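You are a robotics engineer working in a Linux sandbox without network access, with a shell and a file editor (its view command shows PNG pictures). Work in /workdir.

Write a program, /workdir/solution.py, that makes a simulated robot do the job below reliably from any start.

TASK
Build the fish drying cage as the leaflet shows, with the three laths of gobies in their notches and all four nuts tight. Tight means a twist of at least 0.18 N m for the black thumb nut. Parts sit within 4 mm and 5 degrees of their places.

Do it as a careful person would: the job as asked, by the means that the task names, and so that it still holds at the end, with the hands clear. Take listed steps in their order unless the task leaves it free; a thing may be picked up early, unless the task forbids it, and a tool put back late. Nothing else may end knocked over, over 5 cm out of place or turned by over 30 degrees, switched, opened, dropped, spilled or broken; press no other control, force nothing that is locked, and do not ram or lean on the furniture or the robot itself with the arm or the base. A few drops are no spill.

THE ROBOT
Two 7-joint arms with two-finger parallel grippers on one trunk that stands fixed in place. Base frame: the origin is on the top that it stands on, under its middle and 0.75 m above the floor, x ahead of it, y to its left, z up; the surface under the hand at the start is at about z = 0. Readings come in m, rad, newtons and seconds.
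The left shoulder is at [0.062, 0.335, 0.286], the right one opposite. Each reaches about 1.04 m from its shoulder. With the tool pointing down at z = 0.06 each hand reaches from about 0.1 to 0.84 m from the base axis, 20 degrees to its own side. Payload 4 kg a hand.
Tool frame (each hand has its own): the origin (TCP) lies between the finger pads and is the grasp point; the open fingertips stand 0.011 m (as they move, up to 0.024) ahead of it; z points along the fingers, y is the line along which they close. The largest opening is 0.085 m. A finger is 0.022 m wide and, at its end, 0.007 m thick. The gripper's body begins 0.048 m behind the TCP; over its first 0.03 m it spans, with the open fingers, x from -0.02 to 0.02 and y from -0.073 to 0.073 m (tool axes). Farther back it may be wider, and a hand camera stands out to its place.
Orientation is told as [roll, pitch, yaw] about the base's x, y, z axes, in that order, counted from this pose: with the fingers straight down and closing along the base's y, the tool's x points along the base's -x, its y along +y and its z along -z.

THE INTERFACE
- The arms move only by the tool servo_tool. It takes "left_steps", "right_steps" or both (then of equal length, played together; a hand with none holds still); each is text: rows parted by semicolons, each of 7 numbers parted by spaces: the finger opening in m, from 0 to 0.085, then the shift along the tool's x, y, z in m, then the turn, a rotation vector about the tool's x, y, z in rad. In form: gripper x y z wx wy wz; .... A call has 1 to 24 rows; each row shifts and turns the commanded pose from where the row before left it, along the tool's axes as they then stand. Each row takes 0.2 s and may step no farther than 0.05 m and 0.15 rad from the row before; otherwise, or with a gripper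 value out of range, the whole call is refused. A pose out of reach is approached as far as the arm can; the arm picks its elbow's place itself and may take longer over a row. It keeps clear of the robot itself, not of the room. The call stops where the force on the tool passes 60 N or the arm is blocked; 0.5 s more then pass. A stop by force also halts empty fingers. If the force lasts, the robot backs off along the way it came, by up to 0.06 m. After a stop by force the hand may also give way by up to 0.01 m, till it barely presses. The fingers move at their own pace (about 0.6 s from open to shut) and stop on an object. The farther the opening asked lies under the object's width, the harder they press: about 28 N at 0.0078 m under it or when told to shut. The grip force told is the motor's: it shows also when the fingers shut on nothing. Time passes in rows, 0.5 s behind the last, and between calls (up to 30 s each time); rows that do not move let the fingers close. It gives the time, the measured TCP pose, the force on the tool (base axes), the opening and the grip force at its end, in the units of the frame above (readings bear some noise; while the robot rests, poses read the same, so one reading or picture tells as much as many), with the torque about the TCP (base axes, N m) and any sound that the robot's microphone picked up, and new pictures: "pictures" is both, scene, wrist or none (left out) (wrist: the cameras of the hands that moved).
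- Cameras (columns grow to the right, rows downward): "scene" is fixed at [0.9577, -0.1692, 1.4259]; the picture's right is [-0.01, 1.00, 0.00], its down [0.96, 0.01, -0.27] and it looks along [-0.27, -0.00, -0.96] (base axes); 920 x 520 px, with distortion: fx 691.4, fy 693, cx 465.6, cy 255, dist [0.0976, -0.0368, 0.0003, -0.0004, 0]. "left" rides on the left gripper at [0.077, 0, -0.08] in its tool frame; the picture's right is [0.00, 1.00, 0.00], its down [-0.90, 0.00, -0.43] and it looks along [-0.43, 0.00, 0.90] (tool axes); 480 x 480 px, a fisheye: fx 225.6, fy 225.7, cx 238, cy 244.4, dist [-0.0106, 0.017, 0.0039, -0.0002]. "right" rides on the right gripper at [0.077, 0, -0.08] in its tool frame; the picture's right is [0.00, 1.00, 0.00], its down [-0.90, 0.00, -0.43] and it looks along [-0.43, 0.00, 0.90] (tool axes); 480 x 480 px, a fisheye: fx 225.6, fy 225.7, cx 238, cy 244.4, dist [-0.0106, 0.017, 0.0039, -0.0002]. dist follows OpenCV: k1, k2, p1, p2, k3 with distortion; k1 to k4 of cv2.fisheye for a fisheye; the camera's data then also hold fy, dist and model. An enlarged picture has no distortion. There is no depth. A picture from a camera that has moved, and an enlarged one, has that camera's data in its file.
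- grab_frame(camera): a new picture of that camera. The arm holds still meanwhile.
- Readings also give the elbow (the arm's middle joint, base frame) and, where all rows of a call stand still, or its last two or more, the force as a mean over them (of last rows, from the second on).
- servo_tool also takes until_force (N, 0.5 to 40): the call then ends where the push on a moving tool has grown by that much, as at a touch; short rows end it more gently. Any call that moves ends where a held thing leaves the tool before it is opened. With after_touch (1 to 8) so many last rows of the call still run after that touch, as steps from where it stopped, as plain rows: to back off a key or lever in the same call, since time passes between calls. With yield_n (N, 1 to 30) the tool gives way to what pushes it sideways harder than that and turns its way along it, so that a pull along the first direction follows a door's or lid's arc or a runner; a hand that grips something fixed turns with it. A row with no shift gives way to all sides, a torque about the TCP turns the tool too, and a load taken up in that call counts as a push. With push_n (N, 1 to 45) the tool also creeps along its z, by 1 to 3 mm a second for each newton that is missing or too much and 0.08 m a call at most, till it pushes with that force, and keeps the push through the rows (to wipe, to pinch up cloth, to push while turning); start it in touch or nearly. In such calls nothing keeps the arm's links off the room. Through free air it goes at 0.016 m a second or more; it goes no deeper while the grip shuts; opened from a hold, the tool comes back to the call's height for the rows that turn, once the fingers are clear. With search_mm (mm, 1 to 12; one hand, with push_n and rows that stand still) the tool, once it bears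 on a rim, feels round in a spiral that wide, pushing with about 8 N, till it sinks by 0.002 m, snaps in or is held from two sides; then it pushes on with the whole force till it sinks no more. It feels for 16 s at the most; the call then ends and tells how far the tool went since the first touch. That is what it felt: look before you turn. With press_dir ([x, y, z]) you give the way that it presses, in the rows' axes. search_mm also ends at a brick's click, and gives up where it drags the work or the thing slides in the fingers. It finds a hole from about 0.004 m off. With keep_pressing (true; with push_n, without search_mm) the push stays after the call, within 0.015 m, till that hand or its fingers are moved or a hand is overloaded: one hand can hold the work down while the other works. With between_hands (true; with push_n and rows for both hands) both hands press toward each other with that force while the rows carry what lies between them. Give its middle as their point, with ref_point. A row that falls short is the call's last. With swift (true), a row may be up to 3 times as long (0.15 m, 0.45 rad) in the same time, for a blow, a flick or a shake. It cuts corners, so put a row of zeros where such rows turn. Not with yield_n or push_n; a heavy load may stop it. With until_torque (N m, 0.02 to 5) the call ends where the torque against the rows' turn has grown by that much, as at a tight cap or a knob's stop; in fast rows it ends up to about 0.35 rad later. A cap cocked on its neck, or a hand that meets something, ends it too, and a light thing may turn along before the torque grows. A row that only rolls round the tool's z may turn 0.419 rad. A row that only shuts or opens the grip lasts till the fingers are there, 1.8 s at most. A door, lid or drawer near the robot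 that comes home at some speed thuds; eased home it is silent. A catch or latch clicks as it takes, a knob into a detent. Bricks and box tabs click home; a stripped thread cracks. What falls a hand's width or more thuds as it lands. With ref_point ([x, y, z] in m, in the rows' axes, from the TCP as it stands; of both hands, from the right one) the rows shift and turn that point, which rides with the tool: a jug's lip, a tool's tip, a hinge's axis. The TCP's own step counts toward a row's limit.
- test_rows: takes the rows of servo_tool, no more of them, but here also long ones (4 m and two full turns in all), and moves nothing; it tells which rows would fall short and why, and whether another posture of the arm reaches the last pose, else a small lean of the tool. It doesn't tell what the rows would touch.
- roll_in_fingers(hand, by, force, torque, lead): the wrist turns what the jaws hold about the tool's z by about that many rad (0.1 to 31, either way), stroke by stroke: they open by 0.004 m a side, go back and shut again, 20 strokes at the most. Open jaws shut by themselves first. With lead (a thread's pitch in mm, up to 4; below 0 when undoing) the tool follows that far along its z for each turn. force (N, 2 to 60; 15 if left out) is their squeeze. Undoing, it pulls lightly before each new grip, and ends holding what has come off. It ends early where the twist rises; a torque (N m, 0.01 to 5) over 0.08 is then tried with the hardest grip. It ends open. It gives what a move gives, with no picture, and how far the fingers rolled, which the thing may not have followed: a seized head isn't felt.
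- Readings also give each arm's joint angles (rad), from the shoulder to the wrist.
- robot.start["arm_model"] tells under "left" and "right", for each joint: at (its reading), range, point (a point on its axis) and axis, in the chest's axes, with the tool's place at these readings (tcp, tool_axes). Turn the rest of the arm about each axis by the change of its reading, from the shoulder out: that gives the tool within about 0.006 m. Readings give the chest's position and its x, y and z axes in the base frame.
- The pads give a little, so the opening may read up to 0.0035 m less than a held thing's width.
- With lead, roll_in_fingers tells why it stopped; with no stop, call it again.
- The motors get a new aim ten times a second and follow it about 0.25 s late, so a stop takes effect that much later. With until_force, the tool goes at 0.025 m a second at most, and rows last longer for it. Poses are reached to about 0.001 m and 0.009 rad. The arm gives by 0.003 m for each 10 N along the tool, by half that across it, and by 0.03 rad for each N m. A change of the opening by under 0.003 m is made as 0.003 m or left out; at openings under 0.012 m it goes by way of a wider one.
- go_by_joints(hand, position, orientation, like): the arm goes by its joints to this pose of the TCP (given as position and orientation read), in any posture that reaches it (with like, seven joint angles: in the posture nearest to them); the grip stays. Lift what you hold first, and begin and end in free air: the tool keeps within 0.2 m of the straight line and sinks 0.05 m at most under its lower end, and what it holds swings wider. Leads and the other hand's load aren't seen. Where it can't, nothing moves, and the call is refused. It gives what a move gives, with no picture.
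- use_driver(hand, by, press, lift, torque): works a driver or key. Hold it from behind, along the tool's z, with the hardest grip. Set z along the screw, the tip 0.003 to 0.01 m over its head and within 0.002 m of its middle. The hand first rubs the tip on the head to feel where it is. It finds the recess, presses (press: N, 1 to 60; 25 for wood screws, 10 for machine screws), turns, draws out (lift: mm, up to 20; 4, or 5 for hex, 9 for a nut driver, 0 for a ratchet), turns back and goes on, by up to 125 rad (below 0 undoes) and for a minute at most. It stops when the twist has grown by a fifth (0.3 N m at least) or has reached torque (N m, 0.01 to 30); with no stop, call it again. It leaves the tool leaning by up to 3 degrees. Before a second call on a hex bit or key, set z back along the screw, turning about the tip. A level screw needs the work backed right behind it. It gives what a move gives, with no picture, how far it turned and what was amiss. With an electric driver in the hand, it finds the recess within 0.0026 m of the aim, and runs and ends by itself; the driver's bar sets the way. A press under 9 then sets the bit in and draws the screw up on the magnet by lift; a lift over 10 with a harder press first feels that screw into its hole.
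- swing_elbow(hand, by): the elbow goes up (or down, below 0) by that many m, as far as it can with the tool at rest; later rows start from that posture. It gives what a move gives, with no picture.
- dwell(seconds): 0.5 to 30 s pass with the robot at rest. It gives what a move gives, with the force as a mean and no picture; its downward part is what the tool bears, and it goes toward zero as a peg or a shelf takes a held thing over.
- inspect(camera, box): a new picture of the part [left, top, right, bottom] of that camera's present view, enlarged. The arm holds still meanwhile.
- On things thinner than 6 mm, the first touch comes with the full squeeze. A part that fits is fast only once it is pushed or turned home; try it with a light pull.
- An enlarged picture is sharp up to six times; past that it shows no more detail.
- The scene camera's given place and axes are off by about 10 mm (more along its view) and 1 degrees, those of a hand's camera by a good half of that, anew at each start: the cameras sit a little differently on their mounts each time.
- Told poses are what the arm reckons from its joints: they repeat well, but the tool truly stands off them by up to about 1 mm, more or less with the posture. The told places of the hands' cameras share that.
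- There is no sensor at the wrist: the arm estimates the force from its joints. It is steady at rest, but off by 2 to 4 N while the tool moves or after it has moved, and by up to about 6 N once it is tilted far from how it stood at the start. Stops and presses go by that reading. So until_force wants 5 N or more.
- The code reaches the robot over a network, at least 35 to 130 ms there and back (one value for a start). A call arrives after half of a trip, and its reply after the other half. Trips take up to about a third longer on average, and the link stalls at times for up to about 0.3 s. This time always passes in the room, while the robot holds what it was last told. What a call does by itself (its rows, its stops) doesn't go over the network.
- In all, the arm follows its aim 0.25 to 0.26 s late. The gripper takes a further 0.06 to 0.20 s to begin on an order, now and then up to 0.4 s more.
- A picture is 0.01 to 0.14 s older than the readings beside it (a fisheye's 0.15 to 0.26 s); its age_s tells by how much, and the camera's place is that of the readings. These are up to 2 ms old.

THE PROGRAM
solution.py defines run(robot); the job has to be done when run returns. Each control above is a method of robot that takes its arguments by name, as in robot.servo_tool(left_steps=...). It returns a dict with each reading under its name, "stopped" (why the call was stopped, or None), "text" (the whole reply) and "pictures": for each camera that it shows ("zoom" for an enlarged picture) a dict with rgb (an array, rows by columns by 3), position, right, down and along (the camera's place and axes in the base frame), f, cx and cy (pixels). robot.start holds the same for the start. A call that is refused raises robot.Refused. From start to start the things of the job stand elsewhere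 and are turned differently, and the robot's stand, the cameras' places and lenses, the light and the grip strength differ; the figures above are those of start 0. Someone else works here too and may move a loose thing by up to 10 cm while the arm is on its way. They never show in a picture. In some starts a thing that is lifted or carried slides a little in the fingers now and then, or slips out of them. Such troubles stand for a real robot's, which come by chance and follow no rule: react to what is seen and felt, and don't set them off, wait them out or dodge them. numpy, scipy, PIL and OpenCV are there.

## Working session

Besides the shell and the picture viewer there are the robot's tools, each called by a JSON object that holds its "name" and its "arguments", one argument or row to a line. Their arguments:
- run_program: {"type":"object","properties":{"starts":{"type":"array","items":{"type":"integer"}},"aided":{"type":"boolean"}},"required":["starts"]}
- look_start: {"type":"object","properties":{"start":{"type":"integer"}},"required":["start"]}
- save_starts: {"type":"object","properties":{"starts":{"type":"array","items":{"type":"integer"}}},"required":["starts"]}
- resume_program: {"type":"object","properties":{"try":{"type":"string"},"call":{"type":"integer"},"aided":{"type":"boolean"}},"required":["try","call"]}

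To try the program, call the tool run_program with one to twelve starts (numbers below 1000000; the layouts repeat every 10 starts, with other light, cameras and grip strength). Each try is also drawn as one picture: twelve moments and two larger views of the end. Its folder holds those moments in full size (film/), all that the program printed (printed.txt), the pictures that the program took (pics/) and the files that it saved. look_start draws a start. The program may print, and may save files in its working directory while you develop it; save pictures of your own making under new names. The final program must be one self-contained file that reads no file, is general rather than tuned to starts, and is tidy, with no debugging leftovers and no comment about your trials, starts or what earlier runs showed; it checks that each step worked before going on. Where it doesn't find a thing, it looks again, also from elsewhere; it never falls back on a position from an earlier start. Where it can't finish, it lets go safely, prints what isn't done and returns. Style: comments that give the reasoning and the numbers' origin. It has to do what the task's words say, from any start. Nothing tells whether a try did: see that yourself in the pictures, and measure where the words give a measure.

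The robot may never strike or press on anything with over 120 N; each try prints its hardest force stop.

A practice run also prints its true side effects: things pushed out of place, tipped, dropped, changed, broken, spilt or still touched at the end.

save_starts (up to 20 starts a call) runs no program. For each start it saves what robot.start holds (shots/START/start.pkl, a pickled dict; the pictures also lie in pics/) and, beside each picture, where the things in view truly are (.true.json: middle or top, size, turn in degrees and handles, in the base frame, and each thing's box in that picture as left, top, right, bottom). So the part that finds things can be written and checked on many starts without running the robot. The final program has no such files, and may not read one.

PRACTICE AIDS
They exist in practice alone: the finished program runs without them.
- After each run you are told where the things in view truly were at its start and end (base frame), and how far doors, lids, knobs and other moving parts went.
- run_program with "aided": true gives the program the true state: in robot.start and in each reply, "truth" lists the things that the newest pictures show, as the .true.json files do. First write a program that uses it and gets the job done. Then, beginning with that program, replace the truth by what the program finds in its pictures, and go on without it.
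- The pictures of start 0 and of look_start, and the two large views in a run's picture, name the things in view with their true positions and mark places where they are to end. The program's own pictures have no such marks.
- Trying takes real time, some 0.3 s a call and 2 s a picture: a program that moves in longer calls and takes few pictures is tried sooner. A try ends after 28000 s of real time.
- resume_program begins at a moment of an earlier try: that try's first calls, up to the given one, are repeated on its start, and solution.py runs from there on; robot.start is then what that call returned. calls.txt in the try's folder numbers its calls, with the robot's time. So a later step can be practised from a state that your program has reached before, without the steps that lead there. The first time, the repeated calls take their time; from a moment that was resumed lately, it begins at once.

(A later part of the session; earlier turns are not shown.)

```bash
cd /workdir; cat src/30_vision.py src/40_search.py
```

```text
# ---------------------------------------------------------------- pictures, and fitting shapes to them

# A hand camera's place in its tool frame (task sheet; 0.445 rad is its tilt toward the fingers).
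MOUNT = shift(0.077, 0, -0.0797) @ turn(y=-0.4448) @ turn(z=PI / 2)


def camera_frame(picture):
    axes = np.array([picture["right"], picture["down"], picture["along"]], float).T
    return frame(picture["position"], Rotation.from_matrix(axes).as_matrix())


class View:
    """One picture, the camera that took it and where the hands stood at the time."""

    def __init__(self, picture, camera, hands):
        self.rgb = np.asarray(picture["rgb"])[..., :3].astype(np.float32)
        self.camera, self.hands, self.stance = camera, hands, hands.get(camera.parent)
        self.focal = np.array([picture["f"], picture.get("fy", picture["f"])])
        self.centre = np.array([picture["cx"], picture["cy"]])
        self.fisheye = picture["dist"] if picture.get("model") == "fisheye" else None

    def eye(self):
        return self.camera.place(self)

    def project(self, points):
        """Pixels of points given in the base frame."""
        x, y, z = apply(inverse(self.eye()), np.atleast_2d(points)).T
        if self.fisheye is None:
            scale = 1 / np.maximum(z, 1e-6)
        else:
            r = np.hypot(x, y) + 1e-12
            angle = np.arctan2(r, z)
            scale = angle * np.polyval([*self.fisheye[::-1], 1], angle ** 2) / r
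        return self.centre + self.focal * np.c_[x, y] * scale[:, None]

    def inside(self, pixels, margin=5):
        height, width = self.rgb.shape[:2]
        ok = ((pixels > margin) & (pixels < (width - 1 - margin, height - 1 - margin))).all(1)
        if self.fisheye is not None:  # the lens lights a circle a little wider than the picture
            ok &= np.linalg.norm(pixels - self.centre, axis=1) < 0.51 * width - margin
        return ok

    def colours(self, pixels):
        pixels = pixels.astype(np.float32)
        return cv2.remap(self.rgb, pixels[..., 0], pixels[..., 1], cv2.INTER_LINEAR, borderMode=cv2.BORDER_REPLICATE)

    def hidden(self, points, bodies):
        """Which points have a box of one of the bodies between them and the camera."""
        eye = self.eye()[:3, 3]
        covered = np.zeros(len(points), bool)
        length = np.linalg.norm(points - eye, axis=1)
        for body in bodies:
            shape, to_body = body.chain(self)[-1].shape, inverse(body.place(self))
            start, lens = apply(to_body, points), apply(to_body, eye)
            ray = unit(lens - start) + 1e-9
            near = np.flatnonzero(~covered & (np.linalg.norm(np.cross(shape.middle - start, ray), axis=1) < shape.reach))
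            # The boxes are shrunk by 0.4 mm, so that a body does not hide its own edges.
            a = (shape.boxes[:, 0] + 0.4 * MM - start[near, None]) / ray[near, None]
            b = (shape.boxes[:, 1] - 0.4 * MM - start[near, None]) / ray[near, None]
            enter, leave = np.minimum(a, b).max(2), np.maximum(a, b).min(2)
            covered[near] = ((enter < leave) & (leave > 0.8 * MM) & (enter < length[near, None])).any(1)
        return covered


class Contour:
    """The visible edge points of one body in one view, and the picture's edge strength across each."""

    STEP = 0.5  # pixels between the readings across an edge

    def __init__(self, view, body, blockers):
        self.view, self.body = view, body
        shape, T, eye = body.chain(view)[-1].shape, body.place(view), view.eye()[:3, 3]
        core = shape.points - shape.radius[:, None] * (shape.face_a + shape.face_b)
        sight = unit(apply(inverse(T), eye) - core)
        facing = np.c_[(shape.face_a * sight).sum(1), (shape.face_b * sight).sum(1)]
        # A rounded edge shows where the line of sight grazes it or, with both faces in view, in its middle.
        middle, grazed = unit(shape.face_a + shape.face_b), unit(np.cross(shape.tangent, sight))
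        grazed[(grazed * middle).sum(1) < 0] *= -1
        crease = facing.min(1) > 0
        points = apply(T, core + shape.radius[:, None] * np.where(crease[:, None], middle, grazed))
        pixels = view.project(points)
        along = (view.project(points + 0.1 * MM * shape.tangent @ T[:3, :3].T) - pixels) * 10
        stride = np.ceil(3 / (np.linalg.norm(along, axis=1) + 0.01))  # one point in 3 pixels is enough
        keep = np.flatnonzero(((facing.max(1) > 0.05) | ~middle.any(1)) & view.inside(pixels) & (shape.rank % stride == 0))
        keep = keep[~view.hidden(points[keep], blockers)]
        self.points, self.pixels, self.crease = points[keep], pixels[keep], crease[keep]
        self.along = unit(along[keep])
        self.across = np.c_[self.along[:, 1], -self.along[:, 0]]
        # How many pixels an edge moves across itself for each metre that it moves along x, y and z.
        self.gain = np.array([((view.project(self.points + 0.1 * MM * axis) - self.pixels) * self.across).sum(1)
                              for axis in np.eye(3)]).T / (0.1 * MM)
        self.scale = np.linalg.norm(self.gain, axis=1)
        # The points of one edge share their error (shading, blur), so an edge counts as 8 points at most;
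        # a crease between two faces of one colour is less sure than an outline.
        crowd = np.bincount(shape.edge_id[keep], minlength=1)[shape.edge_id[keep]]
        self.weight = np.minimum(1, 8 / np.maximum(crowd, 1)) * np.where(self.crease, 0.3, 1.0)

    def __len__(self):
        return len(self.points)

    def strength(self, span):
        """Offsets across the edges (pixels), and the colour gradient there (grey levels a pixel)."""
        offsets = np.arange(-np.ceil(span) - 3, np.ceil(span) + 3.1, self.STEP)
        track = self.pixels[:, None] + offsets[:, None] * self.across[:, None]
        colours = sum(self.view.colours(track + k * self.along[:, None]) for k in (-2, -1, 0, 1, 2)) / 5
        gradient = gaussian_filter1d(colours, 0.9 / self.STEP, axis=1, order=1, mode="nearest") / self.STEP
        return offsets, np.linalg.norm(gradient, axis=2)

    def nearest_edges(self, doubt):
        """For each point the likeliest edge within about doubt (m): its offset in pixels and its strength."""
        spread = np.clip(doubt * self.scale, 0.9, 25)
        offsets, g = self.strength(2.5 * spread.max())
        before, here, after = g[:, 2:-4], g[:, 3:-3], g[:, 4:-2]
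        odds = (here >= before) * (here > after) * np.sqrt(here) * np.exp(-0.5 * (offsets[3:-3] / spread[:, None]) ** 2)
        i, j = np.arange(len(g)), odds.argmax(1)
        bend = np.minimum(before[i, j] - 2 * here[i, j] + after[i, j], -1e-6)
        offset = offsets[3:-3][j] + self.STEP * 0.5 * (before[i, j] - after[i, j]) / bend
        return offset, here[i, j] * (odds[i, j] > 0.05)

    def sensitivity(self, link):
        """Pixels across each edge for a small shift and turn of one frame, along and about its own axes."""
        for owner, sign in ((self.body, 1), (self.view.camera, -1)):
            T = np.eye(4)
            for part in owner.chain(self.view):
                T = T @ part.pose
                if part is link:
                    yield sign * np.c_[self.gain @ T[:3, :3], np.cross(self.points - T[:3, 3], self.gain) @ T[:3, :3]]

    def jacobian(self, links):
        return np.hstack([sum(self.sensitivity(link), np.zeros((len(self), 6))) for link in links])


FAINT = 2.5  # grey levels a pixel; grain and soft shadows stay below this


def contours(views, bodies, blockers):
    found = (Contour(view, body, blockers) for view in views for body in bodies)
    return [c for c in found if len(c) > 3]


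def fit(views, bodies, freedom, blockers, doubts=(1.0, 0.5, 0.3)):
    """Moves frames until the bodies' edges lie on the pictures' edges.

    freedom gives for each frame how far it may be off (mm and mrad, along and about its own axes); doubts
    (mm) is how far from their expected place edges are sought, round by round.
    """
    links = list(freedom)
    first = [link.pose for link in links]
    stiffness = 1 / (np.concatenate([freedom[link] for link in links]) * MM + 1e-7) ** 2
    for doubt in doubts:
        rows = []
        for c in contours(views, bodies, blockers):
            offset, strength = c.nearest_edges(doubt * MM)
            # An edge is good to half a pixel and a shape to 0.15 mm.
            error = np.hypot(0.5, max(0.15, 0.3 * doubt) * MM * c.scale)
            weight = c.weight * np.clip(strength / FAINT - 1, 0, 1)
            rows.append(np.c_[c.jacobian(links) / error[:, None], offset / error, weight])
        if not rows:
            return
        table = np.vstack(rows)
        J, offset, weight = table[:, :-2], table[:, -2], table[:, -1]
        moved = np.concatenate([untwist(inverse(a) @ link.pose) for a, link in zip(first, links)])
        step = np.zeros(len(moved))
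        for tolerance in (3, 2, 1.5, 1, 1, 1):  # reweighting lets wrong matches drop out
            w = weight / (1 + ((offset - J @ step) / tolerance) ** 2)
            step = np.linalg.solve(J.T @ (w[:, None] * J) + np.diag(stiffness), J.T @ (w * offset) - stiffness * moved)
        for link, part in zip(links, step.reshape(-1, 6)):
            link.pose = link.pose @ twist(part)


def sweep(views, bodies, link, spans, blockers, step=0.7):
    """Tries a whole grid of poses of one frame and takes the best: it can't be caught by a nearby wrong edge.

    spans (mm and mrad) bound the grid, and step (mm) is about how far the edges move from one try to the next.
    """
    found = contours(views, bodies, blockers)
    if not found:
        return
    J = np.vstack([c.jacobian([link]) for c in found])
    scale = np.concatenate([c.scale for c in found])
    weight = np.concatenate([np.sqrt(c.weight) for c in found])
    spans = np.array(spans) * MM
    travel = spans * np.percentile(np.abs(J) / scale[:, None], 85, axis=0)
    counts = np.minimum(np.ceil(travel / (step * MM)), 16).astype(int)
    grid = np.array(list(itertools.product(*(np.arange(-n, n + 1) * s / max(n, 1) for n, s in zip(counts, spans)))))
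    reach = min((np.abs(J) @ spans).max(), 150)
    tables = []
    for c in found:
        g = np.clip(c.strength(reach)[1] / FAINT - 1, 0, 3) / 3
        g = maximum_filter1d(g, max(1, int(step * MM * np.median(c.scale) / c.STEP)), axis=1)
        tables.append(g - gaussian_filter1d(g, 4 * MM * np.median(c.scale) / c.STEP, axis=1))  # no gain from clutter
    table = np.vstack(tables)
    some = np.arange(0, len(J), int(np.ceil(len(J) / (600 if len(grid) < 1e5 else 250))))
    middle, scores = table.shape[1] // 2, []
    for chunk in np.array_split(grid, len(grid) // 2000 + 1):
        index = np.clip(np.rint(chunk @ J[some].T / Contour.STEP) + middle, 0, 2 * middle).astype(int)
        scores.append(table[some, index] @ weight[some])
    link.pose = link.pose @ twist(grid[np.concatenate(scores).argmax()])


def agreement(views, body, blockers):
    """The share of a body's visible outline that has an edge within 0.5 mm (or 1 pixel), and its point count."""
    hits = total = count = 0
    for c in contours(views, [body], blockers):
        offset, strength = c.nearest_edges(0.3 * MM)
        weight = np.sqrt(c.weight)
        hits += weight @ ((np.abs(offset) < np.maximum(1.0, 0.5 * MM * c.scale)) & (strength > FAINT))
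        total += weight.sum()
        count += len(c)
    return hits / max(total, 1e-9), count


def refit(views, body, link, spans, freedom, blockers, gain):
    """Fits a frame where it should be, and again after a sweep through the spans; returns the agreement.

    The swept pose is kept only if it agrees better by gain, since one viewpoint leaves depth vague.
    """
    first, results = link.pose, []
    for far in (False, True):
        link.pose = first
        if far:
            sweep(views, [body], link, spans, blockers, step=1.2)
        fit(views, [body], {link: freedom}, blockers, (1.0, 0.7, 0.5, 0.3))
        results.append((agreement(views, body, blockers)[0], link.pose))
    note("   refit %.2f %.2f" % (results[0][0], results[1][0]), *(untwist(inverse(first) @ T) * 1e3 for _, T in results))  # DEBUG
    share, link.pose = results[int(results[1][0] > results[0][0] + gain)]
    return share


# ---------------------------------------------------------------- finding parts

# Rough colours of the top faces as ranges of warmth, (red - blue) / (red + blue), and of brightness. The
# ranges are wide because every camera has its own cast; the edges tell the rest.
WOOD, PALE, BLACK = ((0.09, 1), (30, 255)), ((-0.25, 0.13), (100, 255)), ((-0.25, 0.22), (0, 130))
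SYMMETRY = {"nut": 0, "post": 2 * PI}  # the turn after which a top face looks the same; else half a turn


def top_outline(kind, rest):
    """The edge points and directions of the largest face that looks up when the part rests in this pose."""
    shape = SHAPES[kind]
    points, tangent = apply(rest, shape.points), shape.tangent @ rest[:3, :3].T
    faces = [face @ rest[:3, :3].T for face in (shape.face_a, shape.face_b)]
    up = np.maximum(faces[0][:, 2], faces[1][:, 2]) > 0.9
    levels = np.rint(points[:, 2] / MM)
    values, counts = np.unique(levels[up], return_counts=True)
    level = values[counts >= 0.8 * counts.max()].max()
    keep = up & (levels == level)
    inward = -np.where(faces[0][:, 2:] > 0.9, faces[1], faces[0])
    return points[keep], tangent[keep], inward[keep]


def coloured(kind, rgb):
    warmth, brightness = (rgb[..., 0] - rgb[..., 2]) / (rgb[..., 0] + rgb[..., 2] + 1), rgb.mean(-1)
    (cold, warm), (dark, bright) = {"roof": PALE, "nut": BLACK}.get(kind, WOOD)
    return (cold <= warmth) & (warmth <= warm) & (dark <= brightness) & (brightness <= bright)


def edge_field(flat, faint):
    """Edges as complex numbers of size up to 1 with twice their angle, so that their sign plays no part.

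    flat holds the logarithms of the colours; gradients under faint fade out.
    """
    gradient = cv2.Sobel(flat, -1, 1, 0) / 8 + 1j * cv2.Sobel(flat, -1, 0, 1) / 8
    return (gradient ** 2).sum(2) / ((np.abs(gradient) ** 2).sum(2) + faint ** 2)


def edge_map(views, xs, ys, z, blockers):
    """The views' edges laid on a level plane and averaged: only edges that lie in that plane add up."""
    def plane(every):
        x, y = np.meshgrid(xs[::every], ys[::every])
        return np.stack([x, y, 0 * x + z], -1)

    size, pitch = (len(xs), len(ys)), xs[1] - xs[0]
    total, weights = np.zeros(size[::-1], np.complex64), np.zeros(size[::-1], np.float32)
    fine, coarse = plane(1), plane(4)
    for view in views:
        spots, eye = coarse.reshape(-1, 3), view.eye()[:3, 3]
        steepness = np.clip(unit(eye - spots)[:, 2], 0, 1)
        weight = steepness ** 3 * (steepness > 0.5) * view.inside(view.project(spots)) * ~view.hidden(spots, blockers)
        weight = cv2.resize(cv2.erode(weight.reshape(coarse.shape[:2]).astype(np.float32), None), size)
        flat = np.log(view.colours(view.project(fine.reshape(-1, 3)).reshape(*size[::-1], 2)) + 20)
        total += weight * edge_field(cv2.GaussianBlur(flat, None, 0.8), 0.06)  # a step of about 10 % in brightness
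        weights += weight
    return total / (weights + 0.3)


def proposals(views, kind, rest, area, count, blockers):
    """The poses within an area (low and high x, y) where the outline of a part's top matches best."""
    points, tangent, _ = top_outline(kind, rest)
    radius = np.linalg.norm(points[:, :2], axis=1).max()
    pitch = 3 * MM if kind in ("base", "roof") else 1.5 * MM if radius < 0.03 else 2 * MM
    border = int(radius / pitch) + 2
    xs, ys = (np.arange(low - border * pitch, high + border * pitch, pitch) for low, high in zip(*area))
    edges = edge_map(views, xs, ys, points[0, 2], blockers)
    planes = np.ascontiguousarray(edges.real), np.ascontiguousarray(edges.imag)
    some = np.linspace(0, len(points) - 1, 44).astype(int)
    places, normals = points[some, :2] @ (1, 1j) / pitch, -(tangent[some, :2] @ (1, 1j)) ** 2
    height, width = len(ys) - 2 * border, len(xs) - 2 * border
    best, best_yaw = np.full((height, width), -1, np.float32), np.zeros((height, width), np.float32)
    period = SYMMETRY.get(kind, PI) if rest[2, 2] > 0.9 else 2 * PI
    for yaw in np.arange(0, period + 1e-6, 1.8 * pitch / radius):
        score = np.zeros_like(best)
        for place, normal in zip(np.round(places * np.exp(1j * yaw)), normals * np.exp(2j * yaw) / len(some)):
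            row, column = border + int(place.imag), border + int(place.real)
            for part, share in zip(planes, (normal.real, normal.imag)):
                cv2.scaleAdd(part[row:row + height, column:column + width], float(share), score, score)
        best_yaw[score > best] = yaw
        best = np.maximum(best, score)
    found = []
    for _ in range(count):
        row, column = np.unravel_index(best.argmax(), best.shape)
        yaw = float(best_yaw[row, column])
        if best[row, column] > 0.2:  # a part scores 0.5 to 0.8, a bare top 0
            found.append(shift(xs[column + border], ys[row + border]) @ turn(z=yaw) @ rest)
        reach = np.ptp(points[:, :2], axis=0) / 2 / pitch + 5
        cv2.ellipse(best, (int(column), int(row)), tuple(int(r) for r in reach), np.degrees(yaw), 0, 360, -1, -1)
    return found


def looks_right(views, body, blockers):
    """Whether the face that looks up has the colour of that kind of part."""
    T = body.place()
    points, _, inward = top_outline(body.kind, T)
    points = (points + 2.5 * MM * inward)[::5]
    colours = []
    for view in views:
        pixels = view.project(points)
        pixels = pixels[view.inside(pixels) & ~view.hidden(points, blockers)]
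        if len(pixels):
            colours.append(view.colours(pixels[None])[0])
    if not colours:
        return False
    red, green, blue = np.vstack(colours).T
    measured = np.percentile((red - blue) / (red + blue + 1), 70), np.median(red + green + blue) / 3
    ranges = {"roof": PALE, "nut": BLACK}.get(body.kind, WOOD)
    return all(low <= value <= high for value, (low, high) in zip(measured, ranges))


def overlap(a, b, margin=0.0):
    """Whether any box of one body reaches into a box of the other, by the separating axis test."""
    T = inverse(a.place()) @ b.place()
    if np.linalg.norm(apply(T, b.shape.middle) - a.shape.middle) > a.shape.reach + b.shape.reach + margin:
        return False
    own, other = np.eye(3), T[:3, :3].T
    axes = np.vstack([own, other, np.cross(own[:, None], other[None]).reshape(-1, 3)])
    axes = unit(axes[np.linalg.norm(axes, axis=1) > 0.05])
    spread_a = np.ptp(a.shape.boxes, axis=1) / 2 @ np.abs(own @ axes.T)
    spread_b = np.ptp(b.shape.boxes, axis=1) / 2 @ np.abs(other @ axes.T)
    apart = (a.shape.boxes.mean(1) @ axes.T)[:, None] - (apply(T, b.shape.boxes.mean(1)) @ axes.T)[None]
    return bool((np.abs(apart) < spread_a[:, None] + spread_b[None] + margin).all(2).any())


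def standing(body):
    """Whether a part is the right way up, to within the 0.3 rad that a panel can lean in its stand."""
    return body.place()[2, 2] > 0.95


def play_of(body, slide, spin, lift=0.0, tilt=0.0):
    """Bounds for a resting part's pose (mm and mrad), in level axes; a standing panel leans in its stand."""
    bounds = np.array([slide, slide, lift, tilt, tilt, spin], float)
    if body.kind == "nut" and abs(body.place()[2, 2]) > 0.95:
        bounds[5] = 0
    if "panel" in body.kind and standing(body):
        bounds[[1, 3]] = 2 * slide, 20 if lift else 45 * slide
    return bounds


SURE = 0.62  # a part agrees with 0.7 to 0.95 of its outline where it is, and with under 0.6 elsewhere


def lay_on(views, body, blockers, slide):
    """Fits a resting part that is known to within slide (mm); returns how well it then agrees."""
    spin = 30 * slide if body.kind == "post" and standing(body) else min(slide / body.shape.reach, 100)
    height, results = body.pose[2, 3], []
    for _ in range(3):  # a sweep holds only for small moves, so it is repeated from its result
        body.pose = raised(body.pose, height - body.pose[2, 3])
        level = Body("frame", shift(*body.pose[:3, 3]) @ turn(z=heading(body.pose)))
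        body.attach(level)
        sweep(views, [body], level, play_of(body, slide, spin), blockers, step=max(0.7, slide / 4))
        fit(views, [body], {level: play_of(body, slide, spin, 0.5, 3)}, blockers, (1.5, 1.0, 0.7, 0.5, 0.3))
        body.attach(None)
        share, count = agreement(views, body, blockers)
        results.append((share * (count >= 15), body.pose))
        if not 0.4 < share < 0.9:
            break
    share, body.pose = max(results, key=lambda result: result[0])
    return share


def still_there(views, body, blockers):
    """False only if enough of a part's place is in view and nothing like it is within 3 mm."""
    twin = Body(body.kind, body.place())
    blockers = [twin] + [other for other in blockers if other is not body]
    share, count = agreement(views, twin, blockers)
    note("   there %.2f" % share, count)  # DEBUG
    return count < 25 or share > 0.5 or lay_on(views, twin, blockers, 3) > 0.5


def find(views, kind, rest, area, count, known):
    """Up to count parts of a kind, best first, that stand clear of the known bodies."""
    hands = [body for body in known if body.kind == "hand"]
    rated = []
    for pose in proposals(views, kind, rest, area, count + 5, hands):
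        body = Part(kind, pose)
        if looks_right(views, body, known) and not any(overlap(body, other, -2 * MM) for other in known):
            share = lay_on(views, body, known + [body], 5)
            note("     ", kind, body.pose[:3, 3] * 1e3, round(share, 2))  # DEBUG
            rated.append((share, body))
    found = []
    for share, body in sorted(rated, key=lambda entry: -entry[0]):
        if share > SURE and len(found) < count and not any(overlap(body, other, -1 * MM) for other in known + found):
            found.append(body)
    return found
```

```bash
cd /workdir; cat src/45_stray.py src/50_arms.py
```

```text
# ---------------------------------------------------------------- finding a part that lies anyhow

class Chart:
    """The pictures from one place, projected on the table's plane, with the edges that border on one colour."""

    SIZE = 660  # pixels, one a millimetre

    def __init__(self, views, centre, kind, hands):
        self.eye, self.corner = views[0].eye()[:3, 3].astype(np.float32), (centre[:2] - self.SIZE / 2 * MM).astype(np.float32)
        spots = self.spots(np.stack(np.meshgrid(*[np.arange(self.SIZE)] * 2), -1))
        picture, seen = np.zeros(spots.shape, np.float32), np.zeros(spots.shape[:2], bool)
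        for view in sorted(views, key=lambda view: view.focal[0]):
            pixels = view.project(spots.reshape(-1, 3))
            inside = view.inside(pixels).reshape(seen.shape)
            picture[inside] = view.colours(pixels.reshape(*seen.shape, 2))[inside]
            seen |= inside
        coarse = spots[::6, ::6]
        fingers = views[0].hidden(coarse.reshape(-1, 3), hands).reshape(coarse.shape[:2])
        self.seen = cv2.erode(seen * np.kron(~fingers, np.ones((6, 6), np.uint8)), None, iterations=4)
        self.flat = cv2.GaussianBlur(np.log(picture + 20), None, 0.8)
        self.near = cv2.dilate(coloured(kind, cv2.blur(picture, (3, 3))).astype(np.uint8), None, iterations=4) * self.seen
        self.edges = (edge_field(self.flat, 0.04) * self.near).astype(np.complex64)

    def spots(self, pixels):
        return np.concatenate([self.corner + pixels * MM, 0 * pixels[..., :1]], -1)

    def cells(self, points):
        """The rows and columns at which points appear."""
        ray = points - self.eye
        place = (self.eye[:2] - self.corner - ray[..., :2] * self.eye[2] / np.minimum(ray[..., 2:], -0.02)) / MM
        place = np.clip(place + 0.5, 0, self.SIZE - 1).astype(int)
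        return place[..., 1], place[..., 0]

    def support(self, points, tangents):
        """How clearly an edge runs through each point in the given direction, from 0 to 1."""
        ray = points - self.eye
        way = tangents[..., :2] * ray[..., 2:] - ray[..., :2] * tangents[..., 2:]
        x, y, edge = way[..., 0], way[..., 1], self.edges[self.cells(points)]
        return np.maximum((edge.real * (y * y - x * x) - edge.imag * 2 * x * y) / (x * x + y * y + 1e-9), 0)

    def segments(self):
        """The rays to both ends of every straight edge of 20 mm or more, in brightness or in hue."""
        found = []
        for plane in (80 * self.flat.mean(2) - 220, 128 + 120 * (self.flat[..., 0] - self.flat[..., 2])):
            lines = cv2.createLineSegmentDetector().detect(np.clip(plane, 0, 255).astype(np.uint8))[0]
            found += [] if lines is None else list(lines.reshape(-1, 2, 2))
        ends = self.spots(np.reshape(found, (-1, 2, 2)))
        keep = (np.linalg.norm(ends[:, 1] - ends[:, 0], axis=1) > 0.02) & (self.near[self.cells(ends.mean(1))] > 0)
        return ends[keep] - self.eye


class Scene:
    """Charts of one spot from several places, and the space that the known parts leave free."""

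    CELL, CELLS = 2 * MM, np.array([330, 330, 150])

    def __init__(self, views, centre, kind, known):
        hands = [body for body in known if body.kind == "hand"]
        stations = itertools.groupby(views, key=lambda view: view.stance)
        self.charts = [Chart(list(group), centre, kind, hands) for _, group in stations]
        self.kind, self.corner = kind, np.r_[self.charts[0].corner, -4 * MM].astype(np.float32)
        self.space = np.pad(np.ones(self.CELLS - 2, bool), 1)
        for body in known:
            for low, high in body.shape.boxes if body not in hands else ():
                grid = np.stack(np.meshgrid(*(np.arange(a - 0.5 * MM, b + 1.2 * MM, 1.2 * MM) for a, b in zip(low, high))), -1)
                self.space[self.cells(apply(body.place(), grid))] = False

    def cells(self, points):
        return tuple(np.moveaxis(np.clip((points - self.corner) / self.CELL, 0, self.CELLS - 1).astype(int), -1, 0))

    def support(self, points, tangents):
        return sum(chart.support(points, tangents) for chart in self.charts) / len(self.charts) * self.space[self.cells(points)]

    def lines(self, longest, count):
        """The clearest straight edges in space that belong to no known part, as pairs of ends."""
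        found, rays = [], [chart.segments() for chart in self.charts]
        for (a, own), (b, other) in itertools.permutations(zip(self.charts, rays), 2):
            # An edge's ends are where its rays meet the plane through its image in another chart.
            normals = np.cross(other[:, 0], other[:, 1])
            depth = (normals @ (b.eye - a.eye))[None, :, None] / (np.einsum("iek,jk->ije", own, normals) + 1e-12)
            i, j = np.nonzero(((depth > 0.25) & (depth < 1.01)).all(2))
            ends = a.eye + depth[i, j, :, None] * own[i]
            between = np.cross(ends.mean(1) - b.eye, other[j].transpose(1, 0, 2))
            found.append(ends[(between[0] * between[1]).sum(1) < 0])
        ends = np.vstack(found).astype(np.float32)
        way = ends[:, 1:] - ends[:, :1]
        length = np.linalg.norm(way[:, 0], axis=1)
        clear = self.support(ends[:, :1] + np.linspace(0.05, 0.95, 12, dtype=np.float32)[:, None] * way, way).mean(1)
        merit = (clear - 0.25) * np.sqrt(length) * (length > 0.02) * (length < longest + 0.01)
        lines = []
        while len(lines) < count and merit.max(initial=0) > 0:
            start, end = ends[merit.argmax()]
            lines.append((start, end))
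            # Copies of it drop out and its neighbours count for less, so that every thing in view gets its turn.
            aside = np.linalg.norm(np.cross(ends - start, unit(end - start)), axis=2).max(1)
            abreast = np.linalg.norm(ends.mean(1) - (start + end) / 2, axis=1) < np.linalg.norm(end - start) / 2
            merit[abreast] *= np.select([aside < 3 * MM, aside < 25 * MM], [0, 0.8], 1)[abreast]
        return lines

    def dark_spots(self, count):
        """The places in space that are darker than their surroundings in most charts, over a nut's breadth."""
        heights, layers = np.arange(0.008, 0.2, 0.005), []
        spots = self.charts[0].spots(np.stack(np.meshgrid(*[np.arange(0, Chart.SIZE, 3)] * 2), -1))
        shades = [np.where(chart.seen, chart.flat.mean(2), np.median(chart.flat)) for chart in self.charts]
        for height in heights:
            shade = np.median([s[chart.cells(spots + (0, 0, height))] for s, chart in zip(shades, self.charts)], axis=0)
            layers.append(cv2.GaussianBlur(shade, None, 6) - cv2.GaussianBlur(shade, None, 2.5))
        places = spots + heights[:, None, None, None] * (0, 0, 1)
        darkness = np.array(layers) * self.space[self.cells(places)]
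        peaks = np.where(darkness == maximum_filter(darkness, (5, 7, 7)), darkness, 0)
        return places.reshape(-1, 3)[np.argsort(-peaks, axis=None)[:count]]

    def rate(self, poses, count):
        """The mean support for so many of a part's edge points, in each of these poses."""
        shape, scores = SHAPES[self.kind], []
        some = np.linspace(0, len(shape.points) - 1, count).astype(int)
        points, tangents, *faces = (v[some].astype(np.float32) for v in (shape.points, shape.tangent, shape.face_a, shape.face_b))
        for T in np.array_split(poses.astype(np.float32), len(poses) * count // 50000 + 1):
            axes, origin = T[:, :3, :3].transpose(0, 2, 1), T[:, None, :3, 3]
            places, ways = points @ axes + origin, tangents @ axes
            free, total, shown = self.space[self.cells(places)], 0, 0
            for chart in self.charts:
                lens = ((chart.eye - origin) @ T[:, :3, :3])[:, 0]
                facing = np.maximum(*(lens @ face.T - (points * face).sum(1) for face in faces)) > 0
                total, shown = total + (chart.support(places, ways) * facing * free).sum(1), shown + facing.sum(1)
            scores.append(total / shown)
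        return np.concatenate(scores)

    def best(self, poses, count, points):
        poses = poses[(poses[:, 2, :3] @ SHAPES[self.kind].corners.T + poses[:, 2, 3:]).min(1) > -0.015]
        return poses[np.argsort(-self.rate(poses, points))[:count]] if len(poses) else poses

    def candidates(self):
        """Likely poses of a part, best first."""
        shape, random = SHAPES[self.kind], np.random.default_rng(0)
        centred = shift(*shape.middle)
        if self.kind == "nut":
            turns = motions(0, Rotation.random(150, 0).as_rotvec()) @ inverse(centred)
            guesses = [shift(*spot) @ turns for spot in self.dark_spots(25)]
        else:
            guesses = [poses_on(shape, *line) for line in self.lines(np.ptp(shape.corners, axis=0).max(), 50)]
        poses = np.vstack([np.zeros((0, 4, 4))] + [self.best(self.best(group, 200, 24), 4, 96) for group in guesses])
        if not len(poses):
            return poses
        for spread in (4, 3, 2, 2, 1.5, 1, 1, 0.7):  # mm; each pose climbs by trying small changes
            changes = random.normal(size=(2, 50, 3)) * spread * MM * (random.random((2, 50, 3)) < 0.5)
            changes[:, 0] = 0
            tries = poses[:, None] @ (centred @ motions(changes[0], changes[1] / turning_radii(shape)) @ inverse(centred))
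            scores = self.rate(tries.reshape(-1, 4, 4), 96).reshape(len(poses), -1)
            keep = np.argsort(-scores.max(1))[:max(24, len(poses) * 2 // 3)]
            poses = tries[keep, scores.argmax(1)[keep]]
        note("   cands", scores.max(1)[keep][:8] * 100)  # DEBUG
        return poses


def turning_radii(shape):
    """How far a shape's edges lie from each of its axes."""
    return np.array([np.linalg.norm(np.cross(shape.points - shape.middle, axis), axis=1).max() for axis in np.eye(3)])


def frame_on(start, end):
    """A frame at one end of a line, with its z toward the other."""
    z = unit(end - start)
    x = unit(np.cross(z, np.eye(3)[np.abs(z).argmin()]))
    return frame(start, np.c_[x, np.cross(z, x), z])


def poses_on(shape, start, end):
    """All poses that lay a long edge of the shape along a line, flush at one end, rolled in steps of 3 mm."""
    poses = [np.zeros((0, 4, 4))]
    for edge in np.flatnonzero(np.bincount(shape.edge_id) > max(60, np.linalg.norm(end - start) / MM - 12)):
        ends = shape.points[shape.edge_id == edge][[0, -1]]
        radius = np.linalg.norm(np.cross(shape.points - ends[0], unit(ends[1] - ends[0])), axis=1).max()
        rolls = motions(0, np.arange(0, 2 * PI, 3 * MM / radius)[:, None] * (0, 0, 1))
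        poses += [frame_on(*line) @ rolls @ inverse(frame_on(*own)) for line in ((start, end), (end, start)) for own in (ends, ends[::-1])]
    return np.vstack(poses)


def look_alikes(kind):
    """The turns after which a part fills nearly the same space."""
    if kind == "post":
        return [about_middle(kind, 0, 0, k * PI / 2) for k in range(4)]
    if kind == "lath":
        return [shift(z=0.5 * MM) @ turn(x=k * PI / 2) @ shift(z=-0.5 * MM) for k in range(4)]
    middle = {"nut": 10.2, "roof": ROOF_THICKNESS / 2}.get(kind, PANEL_HEIGHT / 2) * MM
    return [np.eye(4), shift(z=2 * middle) @ turn(x=PI)][:1 if kind == "short panel" else 2]


def leanings(part):
    """The poses to which a push may have tipped a panel in its stand."""
    if "panel" not in part.kind:
        return []
    upright = shift(*part.pose[:3, 3]) @ turn(z=heading(part.pose))
    # The slot is 30 mm deep, and the panel tips about its middle.
    return [upright @ shift(z=15 * MM) @ turn(x=lean) @ shift(z=-15 * MM) for lean in np.arange(-0.16, 0.17, 0.04)]


FOUND = 0.72  # seen from all round, a part agrees with 0.75 to 0.95 of its outline, and clutter with under 0.7


def best_fit(views, kind, poses, known):
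    """Fits a part from each of these poses; returns the agreement and the pose of the one that explains most edges."""
    results, stances = [(-np.inf, 0.0, None)], {view.stance: view.stance.pose for view in views}
    for pose in poses:
        middle = Body("frame", pose @ shift(*SHAPES[kind].middle))
        body = Body(kind, shift(*-SHAPES[kind].middle), middle)
        # From all round, the told poses disagree by about 1 mm on the table, so they give a little too.
        freedom = {middle: np.r_[3, 3, 3, 3 / turning_radii(body.shape)], **dict.fromkeys(stances, (0, 0, 0, 1, 1, 0))}
        fit(views, [body], freedom, known + [body], (1.5, 1.0, 0.7, 0.5, 0.3))
        if kind == "nut" and abs(middle.pose[2, 2]) > 0.99:  # it is too small to show that it lies flat
            middle.pose = shift(*middle.pose[:3, 3]) @ turn(x=PI * (middle.pose[2, 2] < 0))
        sunk = apply(body.place(), body.shape.points)[:, 2].min() < -4 * MM
        # The boxes fill the bores, so a part on a rod seems to reach into the base.
        if not sunk and not any(overlap(body, other, -2.5 * MM) for other in known if other.kind not in ("hand", "base")):
            share, count = agreement(views, body, known + [body])
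            # By chance alone, a third of the points meet an edge.
            results.append((count * (share - 0.35), share * min(count / 100, 1), body.place()))
        for stance, told in stances.items():
            stance.pose = told
    note("   fits", [(round(r[0]), round(r[1] * 100)) for r in results[1:]])  # DEBUG
    return max(results, key=lambda result: result[0])[1:]


def find_stray(views, centre, kind, known, guesses=()):
    """The agreement and pose of the likeliest part of a kind that is not yet known, however it lies."""
    distinct = []
    for pose in [*guesses, *Scene(views, centre, kind, known).candidates()]:
        corners = apply(pose, SHAPES[kind].corners)
        if len(distinct) < 8 and all(np.linalg.norm(corners[:, None] - other, axis=2).min(1).max() > 3 * MM for _, other in distinct):
            distinct.append((pose, corners))
    share, pose = best_fit(views, kind, [pose for pose, _ in distinct], known)
    return best_fit(views, kind, [pose @ T for T in look_alikes(kind)], known) if share else (share, pose)


# ---------------------------------------------------------------- arms

# Elbow up, forearm and upper arm in one upright plane, the wrist's roll in the middle of its range. With the
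# fingers down that is at a yaw of 180 degrees, with the camera on the far side.
POSTURE = np.array([0, 0.5, 0, 1.4, 0, 1.3, 0])
WIDE = 0.085
EMPTY_CLEARANCE = 0.25  # the TCP's height at which empty fingers pass over everything
LOOKOUT = 0.33  # the TCP's height for looking round, also with a part in the hand


class Trouble(Exception):
    """A step did not work out."""


class Hand(Body):
    """A gripper: its measured pose, the pose it was last sent to, its camera and its arm's kinematics."""

    def __init__(self, name, start):
        super().__init__("hand", np.eye(4), shape=gripper_shape(WIDE))
        self.name, self.side, self.grip = name, 1 if name == "left" else -1, WIDE
        self.load = None  # the Hold of what it carries
        model, chest = start["arm_model"][name], frame(start["chest position"], np.array(start["chest axes"]).T)
        self.zero, self.limits = np.array(model["at"]), np.array(model["range"])
        self.pivots, self.axes = apply(chest, model["point"]), unit(np.array(model["axis"]) @ chest[:3, :3].T)
        self.tool_at_zero = chest @ frame(model["tcp"], np.array(model["tool_axes"]).T)
        self.shoulder = self.pivots[1]
        self.update(start)
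        self.aim = self.pose
        # The camera's told place differs from the task sheet's only where that exceeds one reading's noise.
        off = untwist(inverse(self.pose @ MOUNT) @ camera_frame(start["pictures"][name]))
        self.told = MOUNT @ twist(off * (np.abs(off) > np.array([2, 2, 1, 8, 8, 8]) * MM))
        self.camera = Body("camera", self.told, self)

    def update(self, reply):
        def reading(key):
            return np.array(reply[f"{self.name}_{key}"], float)

        self.pose = frame(reading("position"), Rotation.from_euler("xyz", reading("orientation")).as_matrix()) @ DOWN
        self.force, self.moment, self.joints = reading("force"), reading("moment"), reading("joint angles")
        self.opening, self.squeeze = float(reading("opening")), float(reading("gripper_force"))
        self.shape = gripper_shape(self.opening)

    def bearing(self, pose):
        """The direction from the shoulder to a pose, seen from above."""
        return np.arctan2(*(pose[:2, 3] - self.shoulder[:2])[::-1])

    def forward(self, joints):
        """The tool's pose at these joint angles, and a point on each joint's axis with its direction."""
        T, points, axes = np.eye(4), [], []
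        for pivot, axis, angle in zip(self.pivots, self.axes, joints - self.zero):
            points.append(apply(T, pivot))
            axes.append(T[:3, :3] @ axis)
            T = T @ shift(*pivot) @ turn(*(axis * angle)) @ shift(*-pivot)
        return T @ self.tool_at_zero, np.array(points), np.array(axes)

    def posture_for(self, target, any_roll=False):
        """Joint angles near POSTURE that put the tool at a pose, or None if it is out of reach."""
        q = POSTURE.copy()
        bearing = self.bearing(target)
        q[0], q[6] = -self.side * bearing, -self.side * wrap(heading(target) - bearing)
        # The elbow keeps 0.3 rad from straight, where the arm could no longer correct outward.
        margin = np.array([0.1, 0.1, 0.1, 0.1, 0.1, 0.06, -PI if any_roll else 0.35])
        low, high = self.limits[:, 0] + margin + (0, 0, 0, 0.17, 0, 0, 0), self.limits[:, 1] - margin
        for _ in range(40):
            T, points, axes = self.forward(q)
            miss = np.r_[target[:3, 3] - T[:3, 3], 0.3 * Rotation.from_matrix(target[:3, :3] @ T[:3, :3].T).as_rotvec()]
            if np.linalg.norm(miss) < 0.5 * MM:
                return q
            J = np.c_[np.cross(axes, T[:3, 3] - points), 0.3 * axes].T
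            step = J.T @ np.linalg.solve(J @ J.T + 2e-4 * np.eye(6), miss)
            q = np.clip(q + step * min(1, 0.4 / np.abs(step).max()), low, high)
        return None

    def within_reach(self, target):
        """The pose, with the fingers leaning outward, and then drawn inward, as little as the arm needs to get there."""
        out = unit(target[:2, 3] - self.shoulder[:2])
        for lean, back in [(lean, 0) for lean in (0, 0.1, 0.2, 0.3, 0.45)] + [(0.3, back) for back in (0.04, 0.08, 0.12, 0.2)]:
            pose = shift(*-back * out) @ frame(target[:3, 3], turn(lean * out[1], -lean * out[0])[:3, :3] @ target[:3, :3])
            if self.posture_for(pose, any_roll=True) is not None:
                return pose
        return target

    def poses_along(self, targets, stride):
        """The pose after each row on straight lines through the targets, easing in and out of every leg."""
        poses, here = [], self.aim
        for target in targets:
            yaws = [0, 0]
            if np.linalg.norm(untwist(inverse(here) @ target)[3:]) > 0.6:
                # A large turn is counted so that the wrist never rolls through the end of its range.
                wound = -self.side * self.joints[6] / 2 if np.allclose(here[:3, :3], self.aim[:3, :3], atol=0.3) else 0
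                yaws = [self.bearing(T) + near + wrap(heading(T) - self.bearing(T) - near) for T, near in ((here, wound), (target, 0))]
            leans = [turn(z=-yaw) @ frame(axes=T[:3, :3]) for yaw, T in zip(yaws, (here, target))]
            lean = untwist(inverse(leans[0]) @ leans[1])[3:]
            way = target[:3, 3] - here[:3, 3]
            rows = max(np.linalg.norm(way) / stride, (abs(yaws[1] - yaws[0]) + np.linalg.norm(lean)) / 0.145, 1e-3)
            speed = np.ones(int(np.ceil(rows))) if rows <= 2 else np.r_[0.5, np.ones(int(np.ceil(rows)) - 1), 0.5]
            for s in np.cumsum(speed) / speed.sum():
                poses.append(shift(*(here[:3, 3] + s * way)) @ turn(z=yaws[0] + s * (yaws[1] - yaws[0])) @ leans[0] @ turn(*(s * lean)))
            here = target
        return poses

    def steps(self, poses):
        """servo_tool's text for these poses; the last of them becomes the aim."""
        rows = []
        for pose in poses:
            rows.append(" ".join(f"{v:.6f}" for v in (self.grip, *untwist(inverse(self.aim) @ pose))))
            self.aim = pose
        return "; ".join(rows)


class Rig:
    """The robot's calls, with the hands' state kept up to date."""

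    def __init__(self, robot):
        self.robot = robot
        self.hands = [Hand(name, robot.start) for name in ("left", "right")]
        self.lenses = {hand: robot.start["pictures"][hand.name] for hand in self.hands}
        self.standing = {}

    def count(self):  # DEBUG
        return "#%d" % self.robot.__dict__.get("i", len(self.robot.log) - 1)  # DEBUG

    def other(self, hand):
        return self.hands[hand is self.hands[0]]

    def call(self, control, **arguments):
        try:
            reply = getattr(self.robot, control)(**arguments)
        except self.robot.Refused as refusal:
            raise Trouble(f"{control} was refused: {refusal}") from refusal
        for hand in self.hands:
            if f"{hand.name}_position" in reply:
                hand.update(reply)
                self.standing.pop(hand, None)
        return reply

    def check(self, stopped):
        """Any stop but the touch that was asked for is trouble, and so is a hand that has lost its load."""
        for hand in self.hands:
            if hand.load and not hand.load.grasp.fits(hand.opening):
                part, hand.grip, hand.load = hand.load.part, hand.load.grasp.opening, None
                part.lose()
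                raise Trouble(f"the {part.kind} slipped out of the {hand.name} hand")
        if stopped and "as much as was asked" not in stopped:
            raise Trouble(stopped)

    def play(self, paths, **options):
        """Runs the hands through their poses together. Returns whether they met the touch that was asked for."""
        count = max(map(len, paths.values()))
        for first in range(0, count, 24):
            steps = {f"{hand.name}_steps": hand.steps((poses + poses[-1:] * count)[first:min(first + 24, count)])
                     for hand, poses in paths.items()}
            reply = self.call("servo_tool", **steps, **options)
            stopped = reply["stopped"] or "out of reach" in reply["text"] and "a pose is out of reach"
            for hand in paths if stopped else ():
                hand.aim = hand.pose
            self.check(stopped)
            if stopped:
                return True
        return False

    def move(self, hand, *targets, stride=0.045, rest=0, **options):
        """Straight lines through the targets; rest adds rows in which the arm comes to a standstill."""
        poses = hand.poses_along(targets, stride)
        return self.play({hand: poses + poses[-1:] * rest}, **options)

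    def travel(self, hand, target, height=EMPTY_CLEARANCE, rest=2):
        """Up to a safe height, across, and down."""
        up, over = (hand.within_reach(raised(T, max(height - T[2, 3], 0))) for T in (hand.aim, target))
        if abs(hand.joints[2]) > 0.9:  # left to itself the elbow sinks sideways, toward the things on the table
            self.move(hand, up)
            self.check(self.call("swing_elbow", hand=hand.name, by=0.3)["stopped"])
            note("   elbow", hand.joints * 100)  # DEBUG
        self.move(hand, up, over, target, rest=rest)

    def park(self, hand):
        pose = looking_down(0.42, hand.side * 0.58, LOOKOUT + 0.07 * bool(hand.load), PI)
        if np.linalg.norm(hand.aim[:3, 3] - pose[:3, 3]) > 0.01:
            self.travel(hand, pose, pose[2, 3] if hand.load else EMPTY_CLEARANCE, rest=0)

    def take_posture(self, hand, pose):
        """Goes by the joints, for turns that the wrist cannot follow in a straight line. Only for high up."""
        R, like = pose @ DOWN, hand.posture_for(pose)
        like = POSTURE if like is None else like
        yaw = np.arctan2(R[1, 0], R[0, 0])
        R = turn(z=-yaw) @ R
        orientation = [float(a) for a in (np.arctan2(-R[1, 2], R[1, 1]), np.arctan2(-R[2, 0], R[0, 0]), yaw)]
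        try:
            reply = self.call("go_by_joints", hand=hand.name, position=pose[:3, 3].tolist(), orientation=orientation, like=like.tolist())
        except Trouble:  # it found no way; rows can trace the curve that turning all joints evenly would give
            self.move(hand, *[hand.forward(joints)[0] for joints in np.linspace(hand.joints, like, 12)[1:-1]], pose, rest=2)
            return
        hand.aim = hand.pose if reply["stopped"] else pose
        self.check(reply["stopped"])

    def set_grip(self, hand, opening):
        hand.grip = opening
        self.play({hand: [hand.aim]})
        self.play({hand: [hand.aim]})

    def view(self, hand, picture):
        # Joint readings come in steps of 0.1 degree; the camera's told place gives the tool's pose more finely.
        for each in self.hands:
            self.standing.setdefault(each, Body("hand", each.pose, shape=each.shape))
        hand.pose = self.standing[hand].pose = camera_frame(picture) @ inverse(hand.told)
        return View(picture, hand.camera, dict(self.standing))

    def look(self, hand):
        return self.view(hand, self.call("grab_frame", camera=hand.name)["pictures"][hand.name])

    def zoom(self, hand, points, margin=6 * MM):
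        """An enlarged picture of these points with a margin round them; None if they are out of sight."""
        whole = View(self.lenses[hand], hand.camera, {})
        points = np.atleast_2d(points)
        pixels = whole.project(points)
        pixels = pixels[whole.inside(pixels, 0)]
        if not len(pixels):
            return None
        low, high = pixels.min(0), pixels.max(0)
        distance = np.linalg.norm(points - whole.eye()[:3, 3], axis=1).min()
        half = np.clip((high - low).max() / 2 + whole.focal[0] * margin / distance, 35, 100)
        size = whole.rgb.shape[0]
        middle = np.clip((low + high) / 2, half, size - half)
        box = [int(v) for v in np.r_[middle - half, middle + half]]
        return self.view(hand, self.call("inspect", camera=hand.name, box=box)["pictures"]["zoom"])
```

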